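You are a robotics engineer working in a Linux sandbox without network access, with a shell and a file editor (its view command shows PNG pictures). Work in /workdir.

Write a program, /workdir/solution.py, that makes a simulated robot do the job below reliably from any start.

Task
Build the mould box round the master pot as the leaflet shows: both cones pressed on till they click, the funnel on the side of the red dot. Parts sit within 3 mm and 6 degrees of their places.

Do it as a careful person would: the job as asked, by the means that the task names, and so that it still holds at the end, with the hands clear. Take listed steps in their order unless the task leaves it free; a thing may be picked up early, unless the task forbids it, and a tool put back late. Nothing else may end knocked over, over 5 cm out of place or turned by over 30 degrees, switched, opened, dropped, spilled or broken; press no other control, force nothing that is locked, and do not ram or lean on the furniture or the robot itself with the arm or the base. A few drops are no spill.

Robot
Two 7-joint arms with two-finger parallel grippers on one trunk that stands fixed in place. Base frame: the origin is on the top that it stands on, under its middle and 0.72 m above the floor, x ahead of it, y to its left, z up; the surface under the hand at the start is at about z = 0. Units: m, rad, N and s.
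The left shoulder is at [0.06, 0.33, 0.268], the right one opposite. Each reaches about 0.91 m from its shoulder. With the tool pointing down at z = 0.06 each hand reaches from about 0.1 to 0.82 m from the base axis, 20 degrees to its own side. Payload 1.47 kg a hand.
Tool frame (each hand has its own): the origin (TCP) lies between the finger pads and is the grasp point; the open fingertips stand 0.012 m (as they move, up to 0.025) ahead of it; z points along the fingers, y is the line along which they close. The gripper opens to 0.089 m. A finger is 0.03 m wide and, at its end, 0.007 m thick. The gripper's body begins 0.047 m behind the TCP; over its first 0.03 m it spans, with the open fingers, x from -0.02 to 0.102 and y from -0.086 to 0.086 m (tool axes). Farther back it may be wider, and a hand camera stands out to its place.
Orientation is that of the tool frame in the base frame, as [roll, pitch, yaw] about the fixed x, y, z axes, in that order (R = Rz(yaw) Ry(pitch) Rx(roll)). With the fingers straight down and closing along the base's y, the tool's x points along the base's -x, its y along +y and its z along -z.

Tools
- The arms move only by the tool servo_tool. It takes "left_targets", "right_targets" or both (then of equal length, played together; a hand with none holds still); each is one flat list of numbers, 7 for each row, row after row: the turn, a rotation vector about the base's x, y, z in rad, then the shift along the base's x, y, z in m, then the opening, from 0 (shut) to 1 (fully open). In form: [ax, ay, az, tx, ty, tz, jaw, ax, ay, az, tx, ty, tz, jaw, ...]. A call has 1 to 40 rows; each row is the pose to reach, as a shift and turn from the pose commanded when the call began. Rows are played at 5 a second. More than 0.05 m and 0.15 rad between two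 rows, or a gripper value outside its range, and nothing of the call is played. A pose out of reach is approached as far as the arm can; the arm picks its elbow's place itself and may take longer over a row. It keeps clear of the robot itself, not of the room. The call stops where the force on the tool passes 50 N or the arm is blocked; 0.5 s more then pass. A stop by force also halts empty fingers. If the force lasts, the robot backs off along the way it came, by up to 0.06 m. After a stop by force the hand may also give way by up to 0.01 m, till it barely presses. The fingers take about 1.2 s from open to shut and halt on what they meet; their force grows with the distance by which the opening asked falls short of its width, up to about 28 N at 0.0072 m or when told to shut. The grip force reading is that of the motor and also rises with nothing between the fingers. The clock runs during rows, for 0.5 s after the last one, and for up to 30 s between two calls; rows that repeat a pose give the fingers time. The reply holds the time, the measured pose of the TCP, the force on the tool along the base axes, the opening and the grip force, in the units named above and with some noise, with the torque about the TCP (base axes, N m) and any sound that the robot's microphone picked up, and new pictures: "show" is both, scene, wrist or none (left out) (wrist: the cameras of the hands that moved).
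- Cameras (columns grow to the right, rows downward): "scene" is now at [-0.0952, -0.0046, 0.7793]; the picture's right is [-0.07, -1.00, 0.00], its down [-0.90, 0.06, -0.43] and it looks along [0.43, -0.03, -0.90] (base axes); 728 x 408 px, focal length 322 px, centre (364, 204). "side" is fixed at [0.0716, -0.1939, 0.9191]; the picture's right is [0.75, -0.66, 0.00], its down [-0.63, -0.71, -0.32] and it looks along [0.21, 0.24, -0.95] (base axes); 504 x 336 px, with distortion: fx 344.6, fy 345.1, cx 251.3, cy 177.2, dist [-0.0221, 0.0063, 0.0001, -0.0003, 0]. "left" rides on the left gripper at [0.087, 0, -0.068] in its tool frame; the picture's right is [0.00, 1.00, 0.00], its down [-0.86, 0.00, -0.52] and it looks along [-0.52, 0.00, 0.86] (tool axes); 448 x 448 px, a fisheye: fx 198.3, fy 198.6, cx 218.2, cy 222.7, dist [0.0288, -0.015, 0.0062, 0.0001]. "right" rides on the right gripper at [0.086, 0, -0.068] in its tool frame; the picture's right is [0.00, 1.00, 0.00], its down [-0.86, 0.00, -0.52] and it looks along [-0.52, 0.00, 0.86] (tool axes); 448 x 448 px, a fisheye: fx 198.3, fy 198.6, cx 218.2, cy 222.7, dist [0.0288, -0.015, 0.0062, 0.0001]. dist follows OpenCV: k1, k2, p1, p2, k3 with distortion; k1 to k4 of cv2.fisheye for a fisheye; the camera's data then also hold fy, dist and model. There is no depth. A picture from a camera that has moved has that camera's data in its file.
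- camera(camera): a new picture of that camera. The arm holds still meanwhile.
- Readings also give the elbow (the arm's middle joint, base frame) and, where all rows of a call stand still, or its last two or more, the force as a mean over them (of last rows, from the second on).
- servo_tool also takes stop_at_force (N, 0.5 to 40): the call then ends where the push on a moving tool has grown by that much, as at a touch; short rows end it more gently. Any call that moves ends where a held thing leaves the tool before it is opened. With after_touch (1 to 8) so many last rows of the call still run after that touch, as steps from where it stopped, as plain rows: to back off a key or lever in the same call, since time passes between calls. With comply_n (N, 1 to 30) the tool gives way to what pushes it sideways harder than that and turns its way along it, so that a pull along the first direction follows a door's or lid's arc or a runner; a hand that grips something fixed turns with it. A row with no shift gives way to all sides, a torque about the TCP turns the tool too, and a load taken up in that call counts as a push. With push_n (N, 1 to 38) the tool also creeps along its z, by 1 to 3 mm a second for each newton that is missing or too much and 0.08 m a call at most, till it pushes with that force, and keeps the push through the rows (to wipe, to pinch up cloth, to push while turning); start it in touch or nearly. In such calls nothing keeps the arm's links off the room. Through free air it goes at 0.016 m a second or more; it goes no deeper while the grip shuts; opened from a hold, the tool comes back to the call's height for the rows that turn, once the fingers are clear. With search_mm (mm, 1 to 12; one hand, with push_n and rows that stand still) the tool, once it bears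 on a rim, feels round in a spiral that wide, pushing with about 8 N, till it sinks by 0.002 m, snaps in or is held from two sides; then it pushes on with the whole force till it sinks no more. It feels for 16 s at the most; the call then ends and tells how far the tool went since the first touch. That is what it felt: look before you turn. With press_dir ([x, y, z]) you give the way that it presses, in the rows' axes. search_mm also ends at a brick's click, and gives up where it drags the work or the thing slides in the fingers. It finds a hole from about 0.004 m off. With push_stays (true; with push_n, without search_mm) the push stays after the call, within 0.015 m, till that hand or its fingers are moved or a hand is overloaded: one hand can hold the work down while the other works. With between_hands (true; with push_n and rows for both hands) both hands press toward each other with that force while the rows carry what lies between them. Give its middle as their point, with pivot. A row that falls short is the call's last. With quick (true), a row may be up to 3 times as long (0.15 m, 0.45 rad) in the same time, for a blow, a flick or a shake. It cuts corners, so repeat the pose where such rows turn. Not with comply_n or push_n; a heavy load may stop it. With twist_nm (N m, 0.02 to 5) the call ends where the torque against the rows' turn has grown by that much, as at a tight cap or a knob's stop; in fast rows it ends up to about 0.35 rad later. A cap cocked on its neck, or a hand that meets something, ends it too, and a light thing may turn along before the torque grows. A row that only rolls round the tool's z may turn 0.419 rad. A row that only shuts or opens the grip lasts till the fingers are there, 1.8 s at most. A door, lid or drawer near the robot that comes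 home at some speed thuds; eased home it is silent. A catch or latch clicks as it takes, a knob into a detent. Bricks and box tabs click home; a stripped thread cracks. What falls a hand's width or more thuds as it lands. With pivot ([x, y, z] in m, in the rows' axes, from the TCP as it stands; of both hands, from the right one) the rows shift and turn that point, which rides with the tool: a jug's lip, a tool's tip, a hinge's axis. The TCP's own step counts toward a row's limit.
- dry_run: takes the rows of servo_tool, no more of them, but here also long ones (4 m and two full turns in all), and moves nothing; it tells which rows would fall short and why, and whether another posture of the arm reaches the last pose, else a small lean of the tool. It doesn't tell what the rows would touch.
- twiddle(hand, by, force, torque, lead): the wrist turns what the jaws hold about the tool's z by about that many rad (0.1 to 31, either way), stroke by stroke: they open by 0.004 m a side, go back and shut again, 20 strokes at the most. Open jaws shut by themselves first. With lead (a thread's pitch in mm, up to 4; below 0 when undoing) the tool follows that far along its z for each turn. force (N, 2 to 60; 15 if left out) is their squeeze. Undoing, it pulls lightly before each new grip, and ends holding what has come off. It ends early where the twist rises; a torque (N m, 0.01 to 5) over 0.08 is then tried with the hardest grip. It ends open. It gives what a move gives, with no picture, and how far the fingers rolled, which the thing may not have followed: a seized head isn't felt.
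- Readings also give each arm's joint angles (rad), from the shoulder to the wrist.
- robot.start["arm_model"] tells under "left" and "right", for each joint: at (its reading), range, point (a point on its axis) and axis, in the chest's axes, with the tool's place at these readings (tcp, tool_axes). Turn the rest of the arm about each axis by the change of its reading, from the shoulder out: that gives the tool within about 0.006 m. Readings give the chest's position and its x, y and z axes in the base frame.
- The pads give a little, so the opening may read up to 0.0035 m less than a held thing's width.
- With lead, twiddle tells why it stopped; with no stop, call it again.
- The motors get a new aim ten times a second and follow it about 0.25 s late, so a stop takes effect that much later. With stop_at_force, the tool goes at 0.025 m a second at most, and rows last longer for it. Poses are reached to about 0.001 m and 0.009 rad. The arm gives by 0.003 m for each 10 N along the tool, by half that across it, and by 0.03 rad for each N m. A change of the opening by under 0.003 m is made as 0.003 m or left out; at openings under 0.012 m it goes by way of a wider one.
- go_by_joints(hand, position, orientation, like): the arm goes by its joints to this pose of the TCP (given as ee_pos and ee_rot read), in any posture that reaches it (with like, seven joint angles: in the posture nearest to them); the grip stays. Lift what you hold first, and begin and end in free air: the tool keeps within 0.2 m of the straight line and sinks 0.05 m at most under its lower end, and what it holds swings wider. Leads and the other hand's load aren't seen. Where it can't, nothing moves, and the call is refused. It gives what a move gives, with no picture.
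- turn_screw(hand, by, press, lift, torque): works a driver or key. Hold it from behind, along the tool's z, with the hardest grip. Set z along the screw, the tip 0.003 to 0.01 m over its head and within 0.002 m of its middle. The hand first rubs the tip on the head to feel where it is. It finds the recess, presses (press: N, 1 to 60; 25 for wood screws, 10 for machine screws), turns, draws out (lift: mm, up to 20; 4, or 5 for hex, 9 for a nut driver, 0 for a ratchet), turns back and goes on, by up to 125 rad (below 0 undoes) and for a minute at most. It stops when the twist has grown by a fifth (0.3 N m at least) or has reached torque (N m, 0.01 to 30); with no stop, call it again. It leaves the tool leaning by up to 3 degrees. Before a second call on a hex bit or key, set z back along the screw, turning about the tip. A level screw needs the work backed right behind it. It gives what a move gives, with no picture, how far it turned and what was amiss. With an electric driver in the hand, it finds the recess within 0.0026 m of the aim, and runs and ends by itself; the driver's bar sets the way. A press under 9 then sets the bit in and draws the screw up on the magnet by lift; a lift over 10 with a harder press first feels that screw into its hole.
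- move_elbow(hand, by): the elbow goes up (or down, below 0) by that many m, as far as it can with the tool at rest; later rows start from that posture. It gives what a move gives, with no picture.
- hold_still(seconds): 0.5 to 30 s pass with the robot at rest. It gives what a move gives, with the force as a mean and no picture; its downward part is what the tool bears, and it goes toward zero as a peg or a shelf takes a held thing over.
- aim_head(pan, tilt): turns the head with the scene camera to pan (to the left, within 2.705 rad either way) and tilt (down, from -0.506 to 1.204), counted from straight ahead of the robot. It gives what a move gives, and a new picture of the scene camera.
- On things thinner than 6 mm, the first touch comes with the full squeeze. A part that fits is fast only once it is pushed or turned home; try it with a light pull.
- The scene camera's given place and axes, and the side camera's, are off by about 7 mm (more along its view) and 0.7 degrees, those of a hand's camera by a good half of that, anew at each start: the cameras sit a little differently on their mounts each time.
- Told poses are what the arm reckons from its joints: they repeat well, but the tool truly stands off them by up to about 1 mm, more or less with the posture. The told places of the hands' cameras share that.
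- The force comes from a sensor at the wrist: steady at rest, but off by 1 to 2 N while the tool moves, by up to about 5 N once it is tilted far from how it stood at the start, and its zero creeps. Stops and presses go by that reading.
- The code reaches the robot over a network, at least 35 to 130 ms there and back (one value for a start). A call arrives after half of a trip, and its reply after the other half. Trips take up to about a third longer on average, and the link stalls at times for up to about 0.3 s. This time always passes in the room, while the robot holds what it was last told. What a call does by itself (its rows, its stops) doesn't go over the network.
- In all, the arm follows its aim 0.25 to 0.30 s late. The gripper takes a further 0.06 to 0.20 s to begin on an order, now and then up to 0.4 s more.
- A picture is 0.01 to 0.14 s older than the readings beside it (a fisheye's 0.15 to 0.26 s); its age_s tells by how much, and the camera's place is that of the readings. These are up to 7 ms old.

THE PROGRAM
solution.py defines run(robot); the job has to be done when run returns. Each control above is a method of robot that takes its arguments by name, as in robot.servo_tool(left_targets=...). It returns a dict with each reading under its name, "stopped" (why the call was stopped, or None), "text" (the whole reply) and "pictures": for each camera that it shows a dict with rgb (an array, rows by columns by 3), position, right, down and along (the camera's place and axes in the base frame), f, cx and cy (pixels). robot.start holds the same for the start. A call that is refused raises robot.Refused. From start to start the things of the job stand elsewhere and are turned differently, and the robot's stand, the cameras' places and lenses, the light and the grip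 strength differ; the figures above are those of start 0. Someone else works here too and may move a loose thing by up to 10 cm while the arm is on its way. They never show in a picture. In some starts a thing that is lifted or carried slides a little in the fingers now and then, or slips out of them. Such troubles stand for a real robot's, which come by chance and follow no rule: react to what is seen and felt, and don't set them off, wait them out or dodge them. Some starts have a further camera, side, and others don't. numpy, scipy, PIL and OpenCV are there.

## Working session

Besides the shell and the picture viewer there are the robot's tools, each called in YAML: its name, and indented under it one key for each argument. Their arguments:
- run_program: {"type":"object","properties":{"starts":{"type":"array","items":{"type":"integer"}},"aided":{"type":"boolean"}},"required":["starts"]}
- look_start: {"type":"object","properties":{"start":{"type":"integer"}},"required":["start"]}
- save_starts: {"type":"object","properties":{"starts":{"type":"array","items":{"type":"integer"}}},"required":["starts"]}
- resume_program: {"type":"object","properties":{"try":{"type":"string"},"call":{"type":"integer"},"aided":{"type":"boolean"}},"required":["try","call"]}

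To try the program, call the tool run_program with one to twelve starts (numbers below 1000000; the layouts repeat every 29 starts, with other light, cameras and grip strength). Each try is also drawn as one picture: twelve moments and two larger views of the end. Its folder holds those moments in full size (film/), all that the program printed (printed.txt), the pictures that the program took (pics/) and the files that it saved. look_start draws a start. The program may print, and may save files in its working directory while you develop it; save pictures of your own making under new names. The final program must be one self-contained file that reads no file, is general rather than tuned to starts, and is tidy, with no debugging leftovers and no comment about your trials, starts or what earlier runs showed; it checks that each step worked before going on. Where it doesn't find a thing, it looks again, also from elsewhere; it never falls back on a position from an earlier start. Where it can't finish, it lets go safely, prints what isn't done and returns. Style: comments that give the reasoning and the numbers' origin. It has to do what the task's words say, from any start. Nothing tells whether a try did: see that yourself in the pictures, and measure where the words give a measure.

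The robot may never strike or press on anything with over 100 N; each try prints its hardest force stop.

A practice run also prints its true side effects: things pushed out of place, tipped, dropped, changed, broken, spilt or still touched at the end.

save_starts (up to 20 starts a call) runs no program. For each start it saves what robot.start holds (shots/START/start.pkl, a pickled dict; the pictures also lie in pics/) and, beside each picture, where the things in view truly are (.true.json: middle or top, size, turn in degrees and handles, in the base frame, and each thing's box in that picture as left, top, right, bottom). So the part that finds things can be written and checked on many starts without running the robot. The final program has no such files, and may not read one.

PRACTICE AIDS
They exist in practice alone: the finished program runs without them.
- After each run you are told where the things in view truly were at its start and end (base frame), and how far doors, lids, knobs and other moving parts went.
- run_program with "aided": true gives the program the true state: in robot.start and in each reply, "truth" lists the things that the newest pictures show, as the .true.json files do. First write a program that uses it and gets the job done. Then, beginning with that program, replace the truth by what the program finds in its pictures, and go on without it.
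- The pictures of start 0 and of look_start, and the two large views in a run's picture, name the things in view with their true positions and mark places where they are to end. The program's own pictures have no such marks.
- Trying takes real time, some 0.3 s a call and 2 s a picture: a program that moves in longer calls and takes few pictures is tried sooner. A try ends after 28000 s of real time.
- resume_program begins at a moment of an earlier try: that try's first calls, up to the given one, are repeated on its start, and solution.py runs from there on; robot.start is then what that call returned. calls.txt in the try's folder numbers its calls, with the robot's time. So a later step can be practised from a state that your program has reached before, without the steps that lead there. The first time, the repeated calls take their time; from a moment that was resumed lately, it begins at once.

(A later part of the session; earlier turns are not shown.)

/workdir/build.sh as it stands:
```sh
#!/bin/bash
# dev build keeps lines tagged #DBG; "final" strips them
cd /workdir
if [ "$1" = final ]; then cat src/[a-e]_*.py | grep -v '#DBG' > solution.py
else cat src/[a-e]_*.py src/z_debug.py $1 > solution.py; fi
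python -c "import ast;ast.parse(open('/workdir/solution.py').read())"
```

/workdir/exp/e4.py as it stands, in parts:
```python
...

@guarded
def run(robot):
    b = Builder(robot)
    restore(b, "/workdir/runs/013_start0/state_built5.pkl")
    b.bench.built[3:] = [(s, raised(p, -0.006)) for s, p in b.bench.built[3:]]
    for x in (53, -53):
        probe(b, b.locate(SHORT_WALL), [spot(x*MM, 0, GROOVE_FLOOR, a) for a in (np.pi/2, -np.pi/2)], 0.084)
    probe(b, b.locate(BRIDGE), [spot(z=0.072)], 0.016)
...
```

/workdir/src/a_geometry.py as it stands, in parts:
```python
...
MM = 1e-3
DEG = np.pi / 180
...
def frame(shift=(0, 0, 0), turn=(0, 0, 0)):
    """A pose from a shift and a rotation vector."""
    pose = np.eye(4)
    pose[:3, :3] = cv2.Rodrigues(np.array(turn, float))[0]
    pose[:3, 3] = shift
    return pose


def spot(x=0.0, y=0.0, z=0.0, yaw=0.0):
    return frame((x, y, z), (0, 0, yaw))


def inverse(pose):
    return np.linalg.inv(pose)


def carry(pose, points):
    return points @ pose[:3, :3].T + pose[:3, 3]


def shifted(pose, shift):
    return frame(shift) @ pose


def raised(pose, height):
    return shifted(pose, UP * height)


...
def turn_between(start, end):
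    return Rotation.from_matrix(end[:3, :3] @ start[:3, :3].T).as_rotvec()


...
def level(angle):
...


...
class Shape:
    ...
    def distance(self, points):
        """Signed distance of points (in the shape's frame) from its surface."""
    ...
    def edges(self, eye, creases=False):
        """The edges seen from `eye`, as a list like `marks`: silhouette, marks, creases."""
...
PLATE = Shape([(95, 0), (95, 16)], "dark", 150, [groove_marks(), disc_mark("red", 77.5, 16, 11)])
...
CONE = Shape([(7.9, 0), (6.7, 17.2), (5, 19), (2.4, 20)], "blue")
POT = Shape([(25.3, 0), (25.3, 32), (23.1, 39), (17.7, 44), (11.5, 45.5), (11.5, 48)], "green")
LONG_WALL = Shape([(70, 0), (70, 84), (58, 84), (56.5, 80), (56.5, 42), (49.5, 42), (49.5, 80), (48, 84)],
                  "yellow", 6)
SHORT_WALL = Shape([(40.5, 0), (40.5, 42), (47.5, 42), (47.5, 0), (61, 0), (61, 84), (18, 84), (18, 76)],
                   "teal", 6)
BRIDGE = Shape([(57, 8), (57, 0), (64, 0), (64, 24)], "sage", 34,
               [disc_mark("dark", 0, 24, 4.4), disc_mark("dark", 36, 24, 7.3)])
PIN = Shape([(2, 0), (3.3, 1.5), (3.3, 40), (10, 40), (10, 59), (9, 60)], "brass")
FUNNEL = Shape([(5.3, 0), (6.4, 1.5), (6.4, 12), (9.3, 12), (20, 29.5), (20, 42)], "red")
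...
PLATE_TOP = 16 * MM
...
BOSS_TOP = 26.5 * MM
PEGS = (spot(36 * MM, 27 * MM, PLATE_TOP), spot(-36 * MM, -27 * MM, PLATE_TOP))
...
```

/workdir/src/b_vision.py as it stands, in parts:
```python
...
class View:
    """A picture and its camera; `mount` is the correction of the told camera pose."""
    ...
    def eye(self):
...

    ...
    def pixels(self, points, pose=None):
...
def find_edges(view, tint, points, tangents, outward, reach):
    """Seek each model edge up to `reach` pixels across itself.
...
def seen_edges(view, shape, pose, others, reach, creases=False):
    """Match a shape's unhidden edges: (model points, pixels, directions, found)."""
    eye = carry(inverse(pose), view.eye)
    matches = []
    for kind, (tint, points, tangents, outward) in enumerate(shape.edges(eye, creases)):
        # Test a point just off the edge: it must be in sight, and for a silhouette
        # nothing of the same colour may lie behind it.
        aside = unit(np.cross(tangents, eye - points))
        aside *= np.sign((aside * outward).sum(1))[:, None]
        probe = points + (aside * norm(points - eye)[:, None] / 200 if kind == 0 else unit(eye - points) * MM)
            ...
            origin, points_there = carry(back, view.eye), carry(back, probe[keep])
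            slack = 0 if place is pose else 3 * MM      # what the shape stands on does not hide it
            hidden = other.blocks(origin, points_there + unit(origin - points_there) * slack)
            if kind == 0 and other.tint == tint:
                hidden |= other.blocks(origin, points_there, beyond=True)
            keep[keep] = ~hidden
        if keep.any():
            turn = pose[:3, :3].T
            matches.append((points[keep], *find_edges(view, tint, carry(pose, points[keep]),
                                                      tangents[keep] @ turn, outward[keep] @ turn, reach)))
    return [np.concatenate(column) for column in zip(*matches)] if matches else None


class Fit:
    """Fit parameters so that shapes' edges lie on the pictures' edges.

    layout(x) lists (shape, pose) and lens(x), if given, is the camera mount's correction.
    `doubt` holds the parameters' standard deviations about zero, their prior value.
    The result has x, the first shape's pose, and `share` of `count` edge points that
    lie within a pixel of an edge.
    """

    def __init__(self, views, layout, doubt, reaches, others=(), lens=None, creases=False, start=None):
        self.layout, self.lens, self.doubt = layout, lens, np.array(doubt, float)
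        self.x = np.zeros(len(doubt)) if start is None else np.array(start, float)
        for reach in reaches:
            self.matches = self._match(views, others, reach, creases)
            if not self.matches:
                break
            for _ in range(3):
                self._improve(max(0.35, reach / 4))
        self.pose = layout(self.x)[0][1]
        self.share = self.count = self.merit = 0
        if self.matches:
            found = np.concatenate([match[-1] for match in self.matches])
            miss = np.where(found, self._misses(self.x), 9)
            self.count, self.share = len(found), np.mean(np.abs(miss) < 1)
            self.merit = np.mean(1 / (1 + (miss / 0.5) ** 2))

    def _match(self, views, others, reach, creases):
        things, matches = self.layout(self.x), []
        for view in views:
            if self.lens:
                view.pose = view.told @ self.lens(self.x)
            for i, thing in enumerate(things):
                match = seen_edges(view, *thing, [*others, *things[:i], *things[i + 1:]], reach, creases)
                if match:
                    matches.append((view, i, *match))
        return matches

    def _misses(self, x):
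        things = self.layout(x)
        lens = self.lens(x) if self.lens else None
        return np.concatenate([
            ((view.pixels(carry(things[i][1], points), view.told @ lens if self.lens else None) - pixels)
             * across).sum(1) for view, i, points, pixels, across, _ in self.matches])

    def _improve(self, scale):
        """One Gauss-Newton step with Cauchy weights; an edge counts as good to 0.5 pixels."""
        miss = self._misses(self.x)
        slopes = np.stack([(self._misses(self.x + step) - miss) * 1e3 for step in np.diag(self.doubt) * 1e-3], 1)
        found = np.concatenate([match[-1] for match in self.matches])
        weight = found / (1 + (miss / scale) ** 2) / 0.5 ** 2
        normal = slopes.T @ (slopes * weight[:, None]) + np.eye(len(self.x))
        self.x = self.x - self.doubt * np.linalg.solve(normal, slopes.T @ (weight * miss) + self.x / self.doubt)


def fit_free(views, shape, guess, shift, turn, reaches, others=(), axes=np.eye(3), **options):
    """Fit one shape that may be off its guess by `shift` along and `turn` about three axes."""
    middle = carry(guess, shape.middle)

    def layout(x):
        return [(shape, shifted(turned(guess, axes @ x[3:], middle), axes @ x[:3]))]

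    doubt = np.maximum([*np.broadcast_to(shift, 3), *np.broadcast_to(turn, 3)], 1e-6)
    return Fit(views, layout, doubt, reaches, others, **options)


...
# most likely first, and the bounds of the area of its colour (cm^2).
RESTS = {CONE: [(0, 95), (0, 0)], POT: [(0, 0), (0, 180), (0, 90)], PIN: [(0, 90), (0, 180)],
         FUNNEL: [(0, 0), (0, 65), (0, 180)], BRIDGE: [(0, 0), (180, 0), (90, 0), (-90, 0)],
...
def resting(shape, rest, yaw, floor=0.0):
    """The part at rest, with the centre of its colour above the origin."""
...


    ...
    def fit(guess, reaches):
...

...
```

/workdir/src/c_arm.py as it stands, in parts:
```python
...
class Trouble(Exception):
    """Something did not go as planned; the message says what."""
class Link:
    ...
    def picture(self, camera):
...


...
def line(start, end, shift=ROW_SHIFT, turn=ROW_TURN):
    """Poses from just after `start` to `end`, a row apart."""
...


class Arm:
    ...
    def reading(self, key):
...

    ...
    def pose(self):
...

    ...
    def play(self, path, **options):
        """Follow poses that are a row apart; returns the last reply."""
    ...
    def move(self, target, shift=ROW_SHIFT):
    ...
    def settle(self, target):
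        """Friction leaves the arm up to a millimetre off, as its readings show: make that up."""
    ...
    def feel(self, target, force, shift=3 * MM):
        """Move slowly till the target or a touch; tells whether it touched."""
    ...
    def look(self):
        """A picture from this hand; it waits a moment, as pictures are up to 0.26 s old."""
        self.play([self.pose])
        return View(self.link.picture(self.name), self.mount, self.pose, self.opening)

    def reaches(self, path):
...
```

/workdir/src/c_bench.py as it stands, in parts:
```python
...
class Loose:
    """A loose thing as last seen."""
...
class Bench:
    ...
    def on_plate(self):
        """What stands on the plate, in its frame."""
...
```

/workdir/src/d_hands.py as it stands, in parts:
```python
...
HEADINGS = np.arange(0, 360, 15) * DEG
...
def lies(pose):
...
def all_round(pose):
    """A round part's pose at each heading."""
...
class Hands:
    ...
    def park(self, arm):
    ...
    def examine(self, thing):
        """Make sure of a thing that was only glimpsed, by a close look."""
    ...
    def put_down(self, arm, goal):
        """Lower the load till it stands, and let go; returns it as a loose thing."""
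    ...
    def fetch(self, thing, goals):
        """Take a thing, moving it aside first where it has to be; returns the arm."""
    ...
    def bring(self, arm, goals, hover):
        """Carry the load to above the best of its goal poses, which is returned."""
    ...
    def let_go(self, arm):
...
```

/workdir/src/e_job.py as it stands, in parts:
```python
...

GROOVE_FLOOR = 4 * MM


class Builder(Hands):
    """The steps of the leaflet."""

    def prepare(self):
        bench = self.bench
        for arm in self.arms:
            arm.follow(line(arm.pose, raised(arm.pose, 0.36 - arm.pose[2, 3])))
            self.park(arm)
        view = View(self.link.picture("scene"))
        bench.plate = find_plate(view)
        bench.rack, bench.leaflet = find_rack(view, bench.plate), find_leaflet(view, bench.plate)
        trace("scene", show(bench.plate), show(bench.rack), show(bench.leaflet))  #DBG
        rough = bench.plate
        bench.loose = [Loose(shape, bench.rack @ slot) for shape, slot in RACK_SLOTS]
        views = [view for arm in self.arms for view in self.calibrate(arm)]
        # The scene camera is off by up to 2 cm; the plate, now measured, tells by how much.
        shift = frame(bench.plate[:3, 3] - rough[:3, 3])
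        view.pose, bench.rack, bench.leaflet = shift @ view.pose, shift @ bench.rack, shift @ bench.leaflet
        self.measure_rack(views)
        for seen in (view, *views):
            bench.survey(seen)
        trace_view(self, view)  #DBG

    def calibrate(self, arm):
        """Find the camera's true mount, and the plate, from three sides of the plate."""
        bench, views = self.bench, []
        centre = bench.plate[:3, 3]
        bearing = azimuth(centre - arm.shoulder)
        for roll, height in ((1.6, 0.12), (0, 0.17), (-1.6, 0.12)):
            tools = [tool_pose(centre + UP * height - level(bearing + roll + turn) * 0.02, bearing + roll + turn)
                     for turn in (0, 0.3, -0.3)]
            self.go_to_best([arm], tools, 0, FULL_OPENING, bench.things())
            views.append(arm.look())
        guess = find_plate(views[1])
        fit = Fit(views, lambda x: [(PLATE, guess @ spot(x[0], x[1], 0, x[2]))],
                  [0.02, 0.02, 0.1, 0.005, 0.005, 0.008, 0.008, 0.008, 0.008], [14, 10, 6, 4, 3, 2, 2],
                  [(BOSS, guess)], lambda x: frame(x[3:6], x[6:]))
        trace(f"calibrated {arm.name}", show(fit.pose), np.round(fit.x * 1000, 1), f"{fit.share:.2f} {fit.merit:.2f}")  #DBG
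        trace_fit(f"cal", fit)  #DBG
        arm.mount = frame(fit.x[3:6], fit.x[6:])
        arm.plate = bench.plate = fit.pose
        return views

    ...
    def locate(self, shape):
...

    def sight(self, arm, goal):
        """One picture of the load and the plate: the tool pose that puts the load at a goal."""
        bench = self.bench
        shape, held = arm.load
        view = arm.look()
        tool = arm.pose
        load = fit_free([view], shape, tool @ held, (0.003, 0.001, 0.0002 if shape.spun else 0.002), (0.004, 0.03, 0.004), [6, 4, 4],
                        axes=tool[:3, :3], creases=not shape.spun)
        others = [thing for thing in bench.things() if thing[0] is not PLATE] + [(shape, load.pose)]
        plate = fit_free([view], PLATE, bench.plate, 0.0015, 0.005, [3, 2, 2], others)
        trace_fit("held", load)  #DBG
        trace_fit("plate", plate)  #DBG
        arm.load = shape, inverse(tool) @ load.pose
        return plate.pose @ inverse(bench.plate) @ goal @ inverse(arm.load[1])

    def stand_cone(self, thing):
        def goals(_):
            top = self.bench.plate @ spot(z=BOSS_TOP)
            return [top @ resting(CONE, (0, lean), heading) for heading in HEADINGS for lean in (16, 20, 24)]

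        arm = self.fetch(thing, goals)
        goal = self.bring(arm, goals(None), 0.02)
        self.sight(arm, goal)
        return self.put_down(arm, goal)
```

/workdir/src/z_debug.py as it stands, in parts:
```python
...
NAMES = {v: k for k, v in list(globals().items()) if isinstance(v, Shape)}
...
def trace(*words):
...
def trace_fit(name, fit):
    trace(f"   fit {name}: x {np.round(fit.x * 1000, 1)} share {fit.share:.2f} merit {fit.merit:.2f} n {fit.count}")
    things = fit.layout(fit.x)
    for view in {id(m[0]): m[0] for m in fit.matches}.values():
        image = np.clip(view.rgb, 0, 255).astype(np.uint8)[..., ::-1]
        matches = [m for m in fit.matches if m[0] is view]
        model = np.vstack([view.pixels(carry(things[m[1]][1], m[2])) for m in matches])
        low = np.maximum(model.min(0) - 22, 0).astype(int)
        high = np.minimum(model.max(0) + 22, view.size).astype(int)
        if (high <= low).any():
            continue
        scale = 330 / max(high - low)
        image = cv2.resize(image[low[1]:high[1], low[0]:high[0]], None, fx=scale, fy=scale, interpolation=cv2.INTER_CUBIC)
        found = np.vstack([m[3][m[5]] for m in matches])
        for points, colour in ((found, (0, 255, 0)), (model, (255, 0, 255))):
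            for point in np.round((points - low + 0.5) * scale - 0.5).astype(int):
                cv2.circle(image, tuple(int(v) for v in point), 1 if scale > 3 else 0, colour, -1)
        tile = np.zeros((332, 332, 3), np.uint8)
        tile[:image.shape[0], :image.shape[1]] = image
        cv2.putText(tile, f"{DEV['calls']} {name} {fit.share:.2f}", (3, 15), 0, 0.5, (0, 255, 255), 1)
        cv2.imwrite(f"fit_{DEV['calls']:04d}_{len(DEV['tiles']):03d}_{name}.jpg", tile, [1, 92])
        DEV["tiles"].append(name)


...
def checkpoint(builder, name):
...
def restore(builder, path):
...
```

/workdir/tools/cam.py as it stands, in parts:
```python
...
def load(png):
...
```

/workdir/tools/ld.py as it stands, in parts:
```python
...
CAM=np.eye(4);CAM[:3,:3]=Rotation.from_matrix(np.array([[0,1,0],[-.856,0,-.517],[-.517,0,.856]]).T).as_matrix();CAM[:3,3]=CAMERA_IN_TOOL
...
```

```bash
cd /workdir && python - <<'E'
def sub(f,a,b):
    s=open(f).read(); assert a in s,(f,a); open(f,'w').write(s.replace(a,b))
V='src/b_vision.py'
sub(V,"PIN: [(0, 90), (0, 180)],","PIN: [(0, 90)],")
sub(V,'''(model points, pixels, directions, found)."""''','''(model points, pixels, directions, found, on the silhouette)."""''')
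sub(V,"""            matches.append((points[keep], *find_edges(view, tint, carry(pose, points[keep]),
                                                      tangents[keep] @ turn, outward[keep] @ turn, reach)))
""","""            found = find_edges(view, tint, carry(pose, points[keep]), tangents[keep] @ turn, outward[keep] @ turn, reach)
            matches.append((points[keep], *found, np.full(keep.sum(), kind == 0)))
""")
s=open(V).read()
a=s.index('class Fit:');b=s.index('def fit_free')
s=s[:a]+'''class Fit:
    """Fit parameters so that shapes' edges lie on the pictures' edges.

    layout(x) lists (shape, pose) and lens(x), if given, is the camera mount's correction.
    `doubt` holds the parameters' standard deviations about zero, their prior value.
    Shading makes a silhouette look up to a pixel larger or smaller all round; this `swell`
    is fitted too, lest it be taken for distance.  The result has x, the first shape's
    pose, the `count` of edge points, and their `merit`, from 0 to 1 for a perfect match.
    """

    def __init__(self, views, layout, doubt, reaches, others=(), lens=None, creases=False):
        self.layout, self.lens, self.doubt = layout, lens, np.array(doubt, float)
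        self.x, self.swell = np.zeros(len(doubt)), 0.0
        for reach in reaches:
            self.matches = self._match(views, others, reach, creases)
            if not self.matches:
                break
            self.found, self.outer = (np.concatenate([match[k] for match in self.matches]) for k in (-2, -1))
            for _ in range(3):
                self._improve(max(0.35, reach / 4))
        self.pose = layout(self.x)[0][1]
        self.count = self.merit = 0
        if self.matches:
            self.count, self.merit = len(self.found), np.mean(self.found / (1 + (self._misses(self.x) / 0.5) ** 2))

    def _match(self, views, others, reach, creases):
        things, matches = self.layout(self.x), []
        for view in views:
            if self.lens:
                view.pose = view.told @ self.lens(self.x)
            for i, thing in enumerate(things):
                match = seen_edges(view, *thing, [*others, *things[:i], *things[i + 1:]], reach, creases)
                if match:
                    matches.append((view, i, *match))
        return matches

    def _misses(self, x):
        things = self.layout(x)
        lens = self.lens(x) if self.lens else None
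        return self.swell * self.outer + np.concatenate([
            ((view.pixels(carry(things[i][1], points), view.told @ lens if self.lens else None) - pixels)
             * across).sum(1) for view, i, points, pixels, across, *_ in self.matches])

    def _improve(self, scale):
        """One Gauss-Newton step with Cauchy weights; an edge counts as good to 0.5 pixels."""
        miss, doubt = self._misses(self.x), np.append(self.doubt, 0.25)
        slopes = [(self._misses(self.x + step) - miss) * 1e3 for step in np.diag(self.doubt) * 1e-3]
        slopes, state = np.stack([*slopes, self.outer * doubt[-1]], 1), np.append(self.x, self.swell)
        weight = self.found / (1 + (miss / scale) ** 2) / 0.5 ** 2
        normal = slopes.T @ (slopes * weight[:, None]) + np.eye(len(state))
        state -= doubt * np.linalg.solve(normal, slopes.T @ (weight * miss) + state / doubt)
        self.x, self.swell = state[:-1], state[-1]


'''+s[b:]
open(V,'w').write(s)
sub('src/z_debug.py',"share {fit.share:.2f} merit","swell {fit.swell:.1f} merit")
sub('src/z_debug.py',"{name} {fit.share:.2f}","{name} {fit.merit:.2f}")
sub('src/e_job.py','{fit.share:.2f} ','')
E
./build.sh; python tools/t_pin.py | awk '$3<0.21'
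cat > tools/t_held.py <<'E'
from ld import *
def held(run,st,f,shape=None,doubt=(0.003,0.001,0.002)):
    b,arms=state(f'runs/{run}/{st}.pkl');name=f.split('_')[1]
    shape,H=arms[name]['load'];v=view(f'runs/{run}/pics/{f}.png',arms,{CONE:.0153,POT:.0513,BRIDGE:.034}.get(shape,.0061))
    F=fit_free([v],shape,v.tool@H,doubt,(.004,.03,.004),[6,4,3],axes=v.tool[:3,:3],creases=not shape.spun)
    print(f,NAMES[shape],np.round((inverse(v.tool)@F.pose)[:3,3]*1000,1),np.round(F.x*1000,1),'swell %.2f merit %.2f'%(F.swell,F.merit))
import os
for run in ('013_start0','014_start0'):
    print(sorted(os.listdir(f'runs/{run}/pics'))[1::2],glob.glob(f'runs/{run}/state_over*'))
for a in (('013_start0','state_overCONE0','106_right'),('013_start0','state_overCONE0','109_right'),('013_start0','state_overPOT2','205_right'),('013_start0','state_overPOT2','208_right'),('013_start0','state_overLONG_WALL3','237_right'),('013_start0','state_overLONG_WALL3','240_right'),('014_start0','state_overSHORT_WALL5','299_right'),('014_start0','state_overSHORT_WALL6','334_left'),('014_start0','state_overBRIDGE7','370_left'),('014_start0','state_overBRIDGE7','373_left')): held(*a)
E
python tools/t_held.py
```

```text
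051_right.png d 0.15 steep 29 yaw -27.6 lean 90 [ 281.7 -204.3   10. ] 0.79
058_right.png d 0.20 steep 46 yaw -23.8 lean 90 [ 281.3 -205.4   10. ] 0.73
/388_left.png d 0.13 steep 10 yaw -27.3 lean 90 [ 281.3 -203.1   10. ] 0.70
/393_left.png d 0.17 steep 42 yaw -28.3 lean 90 [ 281.2 -202.1   10. ] 0.67
['082_right.png', '086_right.png', '092_right.png', '106_right.png', '109_right.png', '124_right.png', '130_right.png', '143_right.png', '150_right.png', '156_right.png', '169_right.png', '172_right.png', '186_right.png', '192_right.png', '205_right.png', '208_right.png', '219_right.png', '224_right.png', '237_right.png', '240_right.png', '248_right.png', '253_right.png', '266_right.png', '269_right.png', '280_right.png'] ['runs/013_start0/state_overLONG_WALL4.pkl', 'runs/013_start0/state_overCONE1.pkl', 'runs/013_start0/state_overCONE0.pkl', 'runs/013_start0/state_overPOT2.pkl', 'runs/013_start0/state_overLONG_WALL3.pkl']
['281_right.png', '286_right.png', '299_right.png', '303_right.png', '313_right.png', '321_left.png', '334_left.png', '337_left.png', '348_left.png', '352_left.png', '357_left.png', '370_left.png', '373_left.png', '384_left.png', '388_left.png', '393_left.png'] ['runs/014_start0/state_overSHORT_WALL5.pkl', 'runs/014_start0/state_overSHORT_WALL6.pkl', 'runs/014_start0/state_overBRIDGE7.pkl']
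106_right CONE [ 2.7  0.2 29.9] [  1.    0.2   0.7  -0.2 -11.9  -0. ] swell 0.03 merit 0.59
109_right CONE [ 3.3  0.3 29.2] [ 1.5  0.3  0.1 -0.4 -5.5 -0. ] swell 0.10 merit 0.60
205_right POT [ 3.3  0.3 36.3] [ 1.   0.3  0.4  3.5 15.5 -0.1] swell 0.29 merit 0.65
208_right POT [ 3.3  0.2 36.2] [ 1.1  0.3  0.3  5.5 13.9 -0.2] swell 0.26 merit 0.65
237_right LONG_WALL [ 1.3  0.  82.9] [ 1.2  0.2 -0.2  3.9  0.8 -1.8] swell -0.15 merit 0.71
240_right LONG_WALL [ 1.2 -0.1 83. ] [ 1.1  0.1 -0.1  4.4  0.1 -1.1] swell -0.15 merit 0.67
299_right SHORT_WALL [ 1.4 -0.1 76.5] [-0.1 -1.1 -0.3  0.6  1.   0.8] swell -0.20 merit 0.78
334_left SHORT_WALL [-1.2 -0.2 77.2] [ 0.7 -1.2 -1.1  1.1  1.9  0.9] swell -0.22 merit 0.73
370_left BRIDGE [-0.2  0.1 31.1] [ 1.  -0.4  0.1 -0.8 -7.2  1. ] swell -0.04 merit 0.58
373_left BRIDGE [-0.5  0.1 31.3] [ 0.7 -0.5  0.4 -0.7 -9.4  0.3] swell 0.10 merit 0.62
```

```bash
cd /workdir && cat > tools/t_ct.py <<'E'
from ld import *
for n in (0,1,2,3,30):
    s=pickle.load(open(f'shots/{n}/start.pkl','rb'))
    for name in('left','right'):
        T=frame(s[name+'_ee_pos'],Rotation.from_euler('xyz',s[name+'_ee_rot']).as_rotvec())
        v=View(s['pictures'][name]);C=inverse(T)@v.told
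        print(n,name,np.round(C[:3,3]*1000,2),np.round(turn_between(CAM,C)*1000,1))
E
python tools/t_ct.py; grep -n "right_ee" runs/012_start0/printed.txt | tail -2; head -c 200 runs/012_start0/pics/126_right.json
```

```text
0 left [ 86.2   -1.14 -67.7 ] [-0.2 -0.9  0.2]
0 right [ 85.6   -1.16 -68.1 ] [ 0.6 -0.4 -1.3]
1 left [ 86.5    1.13 -68.1 ] [-0.3 -1.1  2.4]
1 right [ 86.6    0.86 -67.9 ] [ 0.  -1.1  1.6]
2 left [ 86.36   0.88 -67.87] [ 1.2  0.5 -0.4]
2 right [ 86.5    0.94 -68.1 ] [ 0.5 -0.7  0.6]
3 left [ 86.3    0.78 -68.  ] [ 1.3  0.6 -0.6]
3 right [ 86.36   1.13 -67.97] [ 0.4  1.6 -0.4]
30 left [ 86.9    0.93 -67.9 ] [-0.7  1.3 -2.3]
30 right [ 86.8    0.79 -68.2 ] [ 0.8  1.  -1.6]
127:right_ee_pos: [0.3647, -0.0377, 0.0423]
128:right_ee_rot: [-3.134, 0.009, 2.173]
{"position": [0.3157, 0.0331, 0.1091], "right": [0.8202, 0.5721, -0.0044], "down": [0.4882, -0.6959, 0.5266], "along": [0.2982, -0.4341, -0.8501], "f": 198.3, "cx": 218.2, "cy": 222.7, "fy": 198.6, "d
```

```bash
cd /workdir && python - <<'E'
def sub(f,a,b):
    s=open(f).read(); assert a in s,(f,a); open(f,'w').write(s.replace(a,b))
s=open('src/e_job.py').read()
a=s.index('GROOVE_FLOOR =');b=s.index('class Builder')
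s=s[:a]+'''GROOVE_FLOOR = 4 * MM
BRIDGE_SEAT = 72 * MM       # groove floor + the short walls' notches (76) - the bridge's feet (8)

# A step of the leaflet: the part, its poses in the plate's frame (any one will do), and the
# height above them at which it would first touch if it missed its seat.
Step = namedtuple("Step", "name shape seats entry")


def either_way(pose):
    return [pose, pose @ spot(yaw=np.pi)]


STEPS = [*(Step("a cone", CONE, all_round(peg), 8 * MM) for peg in PEGS),
         Step("the pot", POT, all_round(spot(z=PLATE_TOP)), 11 * MM),
         *(Step("a long wall", LONG_WALL, either_way(spot(0, y * MM, GROOVE_FLOOR)), 12 * MM) for y in (44, -44)),
         *(Step("a short wall", SHORT_WALL, either_way(spot(x * MM, 0, GROOVE_FLOOR, np.pi / 2)), 84 * MM)
           for x in (53, -53)),
         Step("the bridge", BRIDGE, [spot(z=BRIDGE_SEAT)], 16 * MM),
         Step("the weight pin", PIN, all_round(spot(z=PLATE_TOP + POT.high[2])), 32 * MM),
         Step("the funnel", FUNNEL, all_round(spot(36 * MM, 0, BRIDGE_SEAT + 12 * MM)), 12 * MM)]

# Where a part that has caught on an edge is tried next: two rings round the aim.
PECKS = [np.zeros(3), *(level(k * 120 * DEG + turn) * 1.2 * MM for turn in (0, 60 * DEG) for k in range(3)),
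         *(level(k * 135 * DEG) * 2.6 * MM for k in range(8))]


'''+s[b:]
a=s.index('    def sight(');
s=s[:a]+'''    def sight(self, arm, goal):
        """One picture of the load and the box: the tool pose that puts the load at a goal."""
        bench = self.bench
        shape, held = arm.load
        view = arm.look()
        tool = arm.pose
        load = fit_free([view], shape, tool @ held, (0.003, 0.001, 0.0002 if shape.spun else 0.002),
                        (0.004, 0.03, 0.004), [8, 6, 4, 3], axes=tool[:3, :3], creases=not shape.spun)
        box = [(PLATE, np.eye(4)), *(part for part in bench.built if not part[0].spun)]
        others = [(other, bench.plate @ seat) for other, seat in bench.on_plate() if other.spun]
        plate = Fit([view], lambda x: [(part, bench.plate @ frame(x[:3], x[3:]) @ seat) for part, seat in box],
                    [0.001] * 3 + [0.003] * 3, [4, 3, 2], [*others, (shape, load.pose)])
        trace_fit("held", load)  #DBG
        trace_fit("plate", plate)  #DBG
        arm.load = shape, inverse(tool) @ load.pose
        return plate.pose @ inverse(bench.plate) @ goal @ inverse(arm.load[1])

    def stand_cone(self, thing):
        def goals(_):
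            top = self.bench.plate @ spot(z=BOSS_TOP)
            return [top @ resting(CONE, (0, lean), heading) for heading in HEADINGS for lean in (16, 20, 24)]

        arm = self.fetch(thing, goals)
        goal = self.bring(arm, goals(None), 0.02)
        self.sight(arm, goal)
        return self.put_down(arm, goal)

    def lower(self, arm, tool, entry):
        """Let the load down into its seat, trying round about where it catches."""
        for peck in PECKS:
            aim = shifted(tool, peck)
            arm.settle(raised(aim, entry + 2 * MM))
            for force in (3, 8):
                arm.feel(raised(aim, -6 * MM), force)
                height = arm.pose[2, 3] - tool[2, 3]
                trace(f"DEPTH {NAMES[arm.load[0]]} {force} N {np.round((arm.pose - tool)[:3, 3] * 1000, 1)} F {arm.reading('force')}")  #DBG
                if height < 4 * MM:
                    return
            arm.move(raised(arm.pose, entry + 2 * MM - height), 0.01)
        raise Trouble("it would not go in")

    def click(self, arm):
        """Press a cone home.  It clicks at 9 to 15 N; the pads let it slide at about 20."""
        for force in (15, 20, 28):
            reply = arm.play(line(arm.pose, raised(arm.pose, -force * 0.5 * MM), 2 * MM), stop_at_force=force)
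            trace("press", force, reply.get("heard"), arm.reading("force"))  #DBG
            if "snap" in str(reply.get("heard")):
                return
        raise Trouble("it did not click")

    def fit_in(self, step):
        bench = self.bench

        def goals(_=None):
            return [bench.plate @ seat for seat in step.seats]

        thing = self.examine(self.locate(step.shape))
        if step.shape is CONE and lies(thing.pose):
            thing = self.stand_cone(thing)
        arm = self.fetch(thing, goals)
        bench.plate = arm.plate
        goal = self.bring(arm, goals(), step.entry + 12 * MM)
        arm.move(raised(self.sight(arm, goal), step.entry + 4 * MM))
        self.lower(arm, self.sight(arm, goal), step.entry)
        if step.shape is CONE:
            self.click(arm)
        self.let_go(arm)
        seat = inverse(bench.plate) @ goal
        fit = fit_free([arm.look()], step.shape, goal, 0.002, 0.02, [6, 4, 3, 2], bench.things(), creases=not step.shape.spun)
        trace_fit("seated", fit)  #DBG
        bench.built.append((step.shape, seat))

    def build(self):
        for step in STEPS[len(self.bench.built):]:
            trace("=====", step.name)  #DBG
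            self.fit_in(step)
            checkpoint(self, f"built{len(self.bench.built)}")  #DBG
        for arm in self.arms:
            self.park(arm)
'''
open('src/e_job.py','w').write(s)
sub('src/c_arm.py',"""        return View(self.link.picture(self.name), self.mount, self.pose, self.opening)
""","""        view = View(self.link.picture(self.name), self.mount, self.pose, self.opening)
        trace_look(self, view)  #DBG
        return view
""")
open('src/z_debug.py','a').write('''

def trace_look(arm, view):
    C = inverse(view.tool) @ view.told
    trace(f"   look {arm.name} cam in tool {np.round(C[:3, 3] * 1000, 1)} open {arm.opening * 1000:.1f}")
''')
open('exp/e5.py','w').write('''@guarded
def run(robot):
    b = Builder(robot)
    restore(b, "/workdir/runs/014_start0/state_built8.pkl")
    b.bench.loose = [Loose(t.shape, t.pose) if t.shape is PIN else t for t in b.bench.loose]
    b.build()
''')
open('exp/full.py','w').write('''@guarded
def run(robot):
    b = Builder(robot)
    b.prepare()
    checkpoint(b, "prepared")
    b.build()
''')
E
./build.sh exp/e5.py
```

```text
(no output)
```

resume_program:
  try: "014_start0"
  call: 341
  aided: true

```text
start 0: the program ran to its end; ended at 515 s after 73 calls; force stops 0; side effects: none; picture: runs/015_start0/film.png
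truly, at the start (base frame, m): master pot middle [0.454, -0.089, 0.024], turned 87.0 degrees; long wall middle [0.257, 0.215, 0.046], turned -90.0 degrees; short wall middle [0.367, 0.215, 0.046], turned -90.0 degrees; long wall middle [0.312, 0.215, 0.046], turned -90.0 degrees; short wall middle [0.422, 0.215, 0.046], turned -90.0 degrees; pouring bridge middle [0.138, -0.078, 0.012], turned 133.0 degrees; weight pin middle [0.281, -0.202, 0.01], turned 63.0 degrees; small funnel middle [0.253, -0.311, 0.021], turned -108.0 degrees; register cone middle [0.308, -0.133, 0.007], turned 166.0 degrees; register cone middle [0.39, -0.146, 0.007], turned 33.0 degrees; mould box leaflet middle [0.635, -0.001, 0.128], turned -91.0 degrees
truly, at the end (base frame, m): master pot middle [0.338, 0.0, 0.04], turned 110.0 degrees; long wall middle [0.293, 0.0, 0.046], turned -90.0 degrees; short wall middle [0.337, -0.053, 0.046], turned -180.0 degrees; long wall middle [0.381, 0.0, 0.046], turned -90.0 degrees; short wall middle [0.337, 0.053, 0.046], turned 0.0 degrees; pouring bridge middle [0.337, 0.0, 0.084], turned -90.0 degrees; weight pin middle [0.337, 0.0, 0.094], turned -172.0 degrees; small funnel middle [0.337, -0.036, 0.104], turned -103.0 degrees; sliding pin middle [0.267, -0.57, 0.016], turned -95.0 degrees; sliding pin middle [0.327, -0.57, 0.016], turned -87.0 degrees; sliding pin middle [0.267, -0.515, 0.016], turned -91.0 degrees; sliding pin middle [0.327, -0.515, 0.016], turned -83.0 degrees; votive mould middle [0.417, -0.54, 0.025], turned 90.0 degrees; votive lid middle [0.34, 0.82, 0.015], turned -70.0 degrees; short wooden wick middle [0.422, -0.825, 0.043], turned -90.0 degrees; spiral plate middle [0.296, -0.898, 0.013], turned -100.0 degrees

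[361 452s] gripped 20.1 of 20; off [ 0.  -0.1 -0.5] F [ 0.8 -0.2 -0.1]
[366 460s]    look right cam in tool [ 86.6   0.6 -68.9] open 19.7
[366 460s]    fit held: x [-2.4  1.2  0.  -0.1 -1.2 -0.4] swell -0.6 merit 0.71 n 29
[366 460s]    fit plate: x [ 1.5  0.4  0.6 -2.9  4.1  1.9] swell -0.3 merit 0.57 n 141
[369 462s]    look right cam in tool [ 86.3   0.8 -68.9] open 19.7
[369 462s]    fit held: x [-0.4  0.1  0.1 -0.2 -4.5 -0.7] swell -0.6 merit 0.75 n 29
[369 462s]    fit plate: x [ 2.   0.5  0.7 -3.4  4.9  1. ] swell -0.4 merit 0.61 n 147
[373 467s] DEPTH PIN 3 N [-0.1  0.8  3.3] F [ 1.9  0.4 -0.9]
[378 472s]    look right cam in tool [ 86.7   0.8 -68.8] open 35.7
[378 472s]    fit seated: x [ 0.3 -0.2 -1.7 23.9  4.3  0. ] swell -0.4 merit 0.69 n 42
[378 472s] CHECKPOINT built9 real 136s
[378 472s] ===== the funnel
[382 477s]    look right cam in tool [ 85.    0.1 -68. ] open 35.7
[382 477s]    fit sure: x [-0.  -0.   0.  -0.  -0.  29.6] swell -0.0 merit 0.75 n 60
[382 477s] map FUNNEL[ 254 -312] l0 y5 g2 e[ 1 -1  0] | HOLDER[ 312 -271] l0 y-180 g1 ; all: FH
[382 477s]    fit found: x [ 0. -0.  0. -0. -0. -0.] swell 0.0 merit 0.83 n 60
[384 477s] plan right cost 1.6 pick [ 255 -317   50] h105 t20 open 56 place [339 -43 134] h100 t20 asked 2
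[387 481s]    look right cam in tool [ 85.8   0.4 -68.4] open 55.8
[387 481s]    fit sure: x [-0.   0.1 -0.  -0.   0.  -0.1] swell -0.1 merit 0.80 n 60
[387 481s]    fit sure: x [ 0.  -0.  -0.   0.   0.   0.3] swell 0.6 merit 0.79 n 76
[387 481s] map FUNNEL[ 254 -313] l0 y-4 g2 e[ 1 -2  0] | HOLDER[ 312 -271] l0 y0 g2 ; all: FH
[387 481s]    fit found: x [ 0.  -0.1 -0.  -0.   0.  -0. ] swell -0.1 merit 0.78 n 60
[394 490s] gripped 40.1 of 40; off [-0.   0.4 -0.3] F [ 1.  -0.6  0.2]
[399 496s]    look right cam in tool [ 85.6   0.3 -68.4] open 40.1
[399 496s]    fit held: x [  1.    0.5   0.1  -0.1 -27.8  -0.1] swell -0.3 merit 0.76 n 58
[399 496s]    fit plate: x [ 0.2 -0.3  0.5 -3.5  0.2  0.6] swell -0.4 merit 0.53 n 371
[402 498s]    look right cam in tool [ 85.7   0.3 -68.5] open 40.1
[402 498s]    fit held: x [-0.4  0.4  0.  -0.6 -4.  -0.2] swell -0.1 merit 0.78 n 56
[402 498s]    fit plate: x [ 0.5  0.1  0.3 -1.9 -0.4 -0.5] swell -0.3 merit 0.50 n 361
[406 503s] DEPTH FUNNEL 3 N [ 0.8 -0.1 -1.4] F [ 0.7 -0.3  0.5]
[411 507s]    look right cam in tool [ 85.5   0.4 -68.5] open 56.1
[411 507s]    fit seated: x [ -0.1  -0.5   0.4 -14.9  10.3  -0. ] swell 0.0 merit 0.70 n 60
[411 507s] CHECKPOINT built10 real 170s
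```

View /workdir/runs/015_start0/film.png

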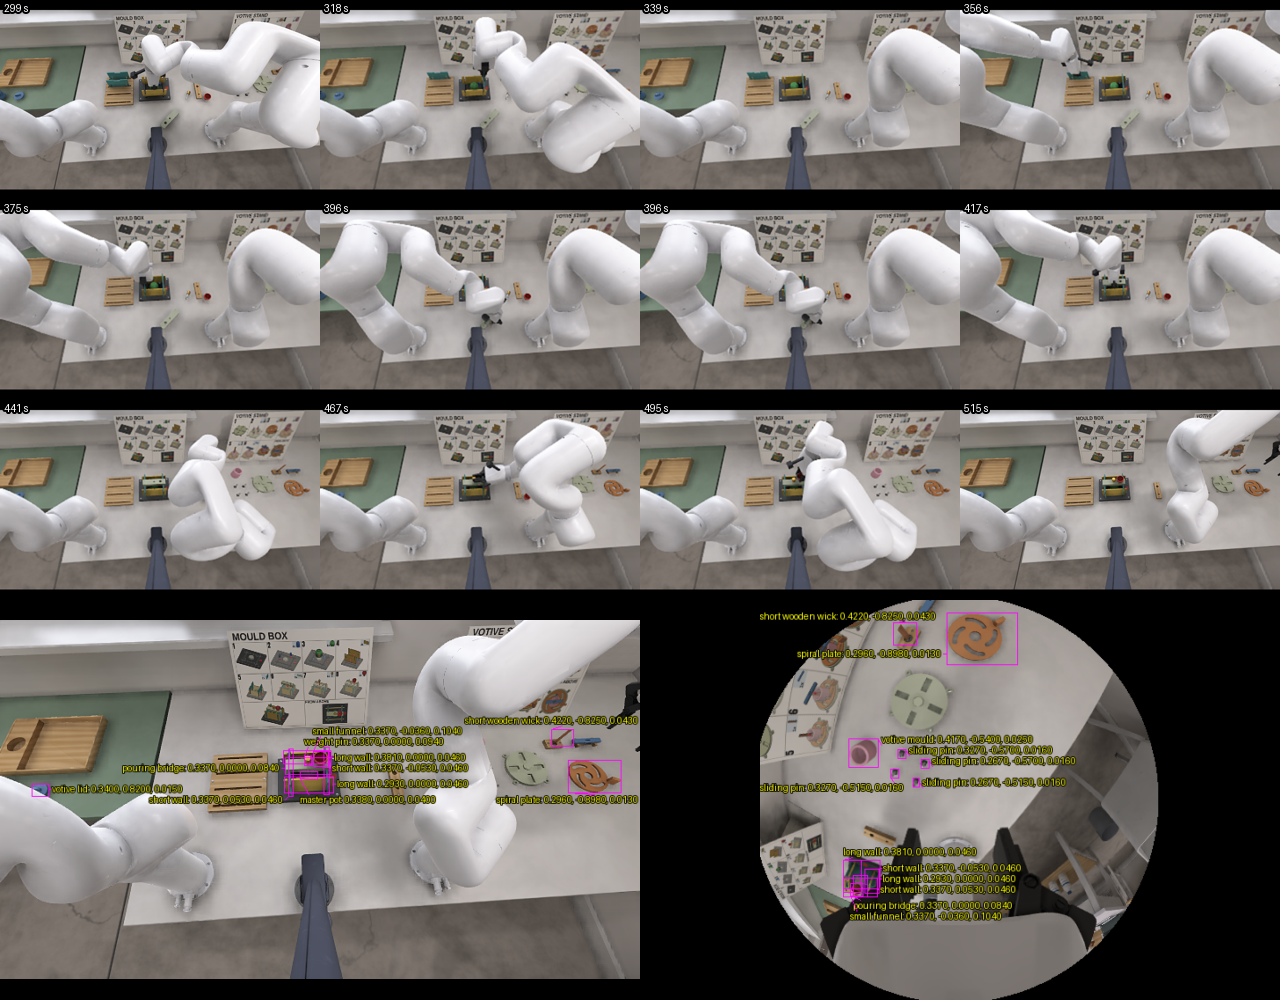

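```bash
cd /workdir && head -n 16 runs/015_start0/printed.txt | cut -c1-200; cd runs/015_start0; python ../../tools/mont.py /workdir/view/m.png 5 1 $(ls fit_*.jpg | tail -20)
```

```text
[341 420s] ===== the weight pin
[347 426s]    look left cam in tool [ 86.4   1.5 -68.1] open 50.0
[347 426s]    fit sure: x [-0.1 -0.1 -0.   0.   0.   7.2] swell -0.8 merit 0.76 n 42
[347 426s] map FUNNEL[ 255 -315] l0 y8 g1 e[ 2 -4  0] | PIN[ 281 -203] l90 y-27 g2 e[ 0 -1  0] | HOLDER[ 313 -271] l0 y180 g1 ; all: FHP
[347 426s]    fit found: x [-0.  -0.1 -0.   0.   0.   4.9] swell -0.8 merit 0.79 n 42
[351 436s] plan right cost 3.9 pick [ 308 -217   29] h-27 t-13 open 36 place [337 -20 125] h90 t77 asked 2
[354 442s]    look right cam in tool [ 87.5   0.5 -68.3] open 36.0
[354 442s] map FUNNEL[ 252 -314] l0 y3 g1 e[-1 -3  0] | HOLDER[ 313 -272] l0 y-180 g1 ; all: FHP
[354 442s]    fit found: x [-0.3 -0.9 -0.   0.   0.  -3.9] swell -0.7 merit 0.92 n 44
[361 452s] gripped 20.1 of 20; off [ 0.  -0.1 -0.5] F [ 0.8 -0.2 -0.1]
[366 460s]    look right cam in tool [ 86.6   0.6 -68.9] open 19.7
[366 460s]    fit held: x [-2.4  1.2  0.  -0.1 -1.2 -0.4] swell -0.6 merit 0.71 n 29
[366 460s]    fit plate: x [ 1.5  0.4  0.6 -2.9  4.1  1.9] swell -0.3 merit 0.57 n 141
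[369 462s]    look right cam in tool [ 86.3   0.8 -68.9] open 19.7
[369 462s]    fit held: x [-0.4  0.1  0.1 -0.2 -4.5 -0.7] swell -0.6 merit 0.75 n 29
[369 462s]    fit plate: x [ 2.   0.5  0.7 -3.4  4.9  1. ] swell -0.4 merit 0.61 n 147
```

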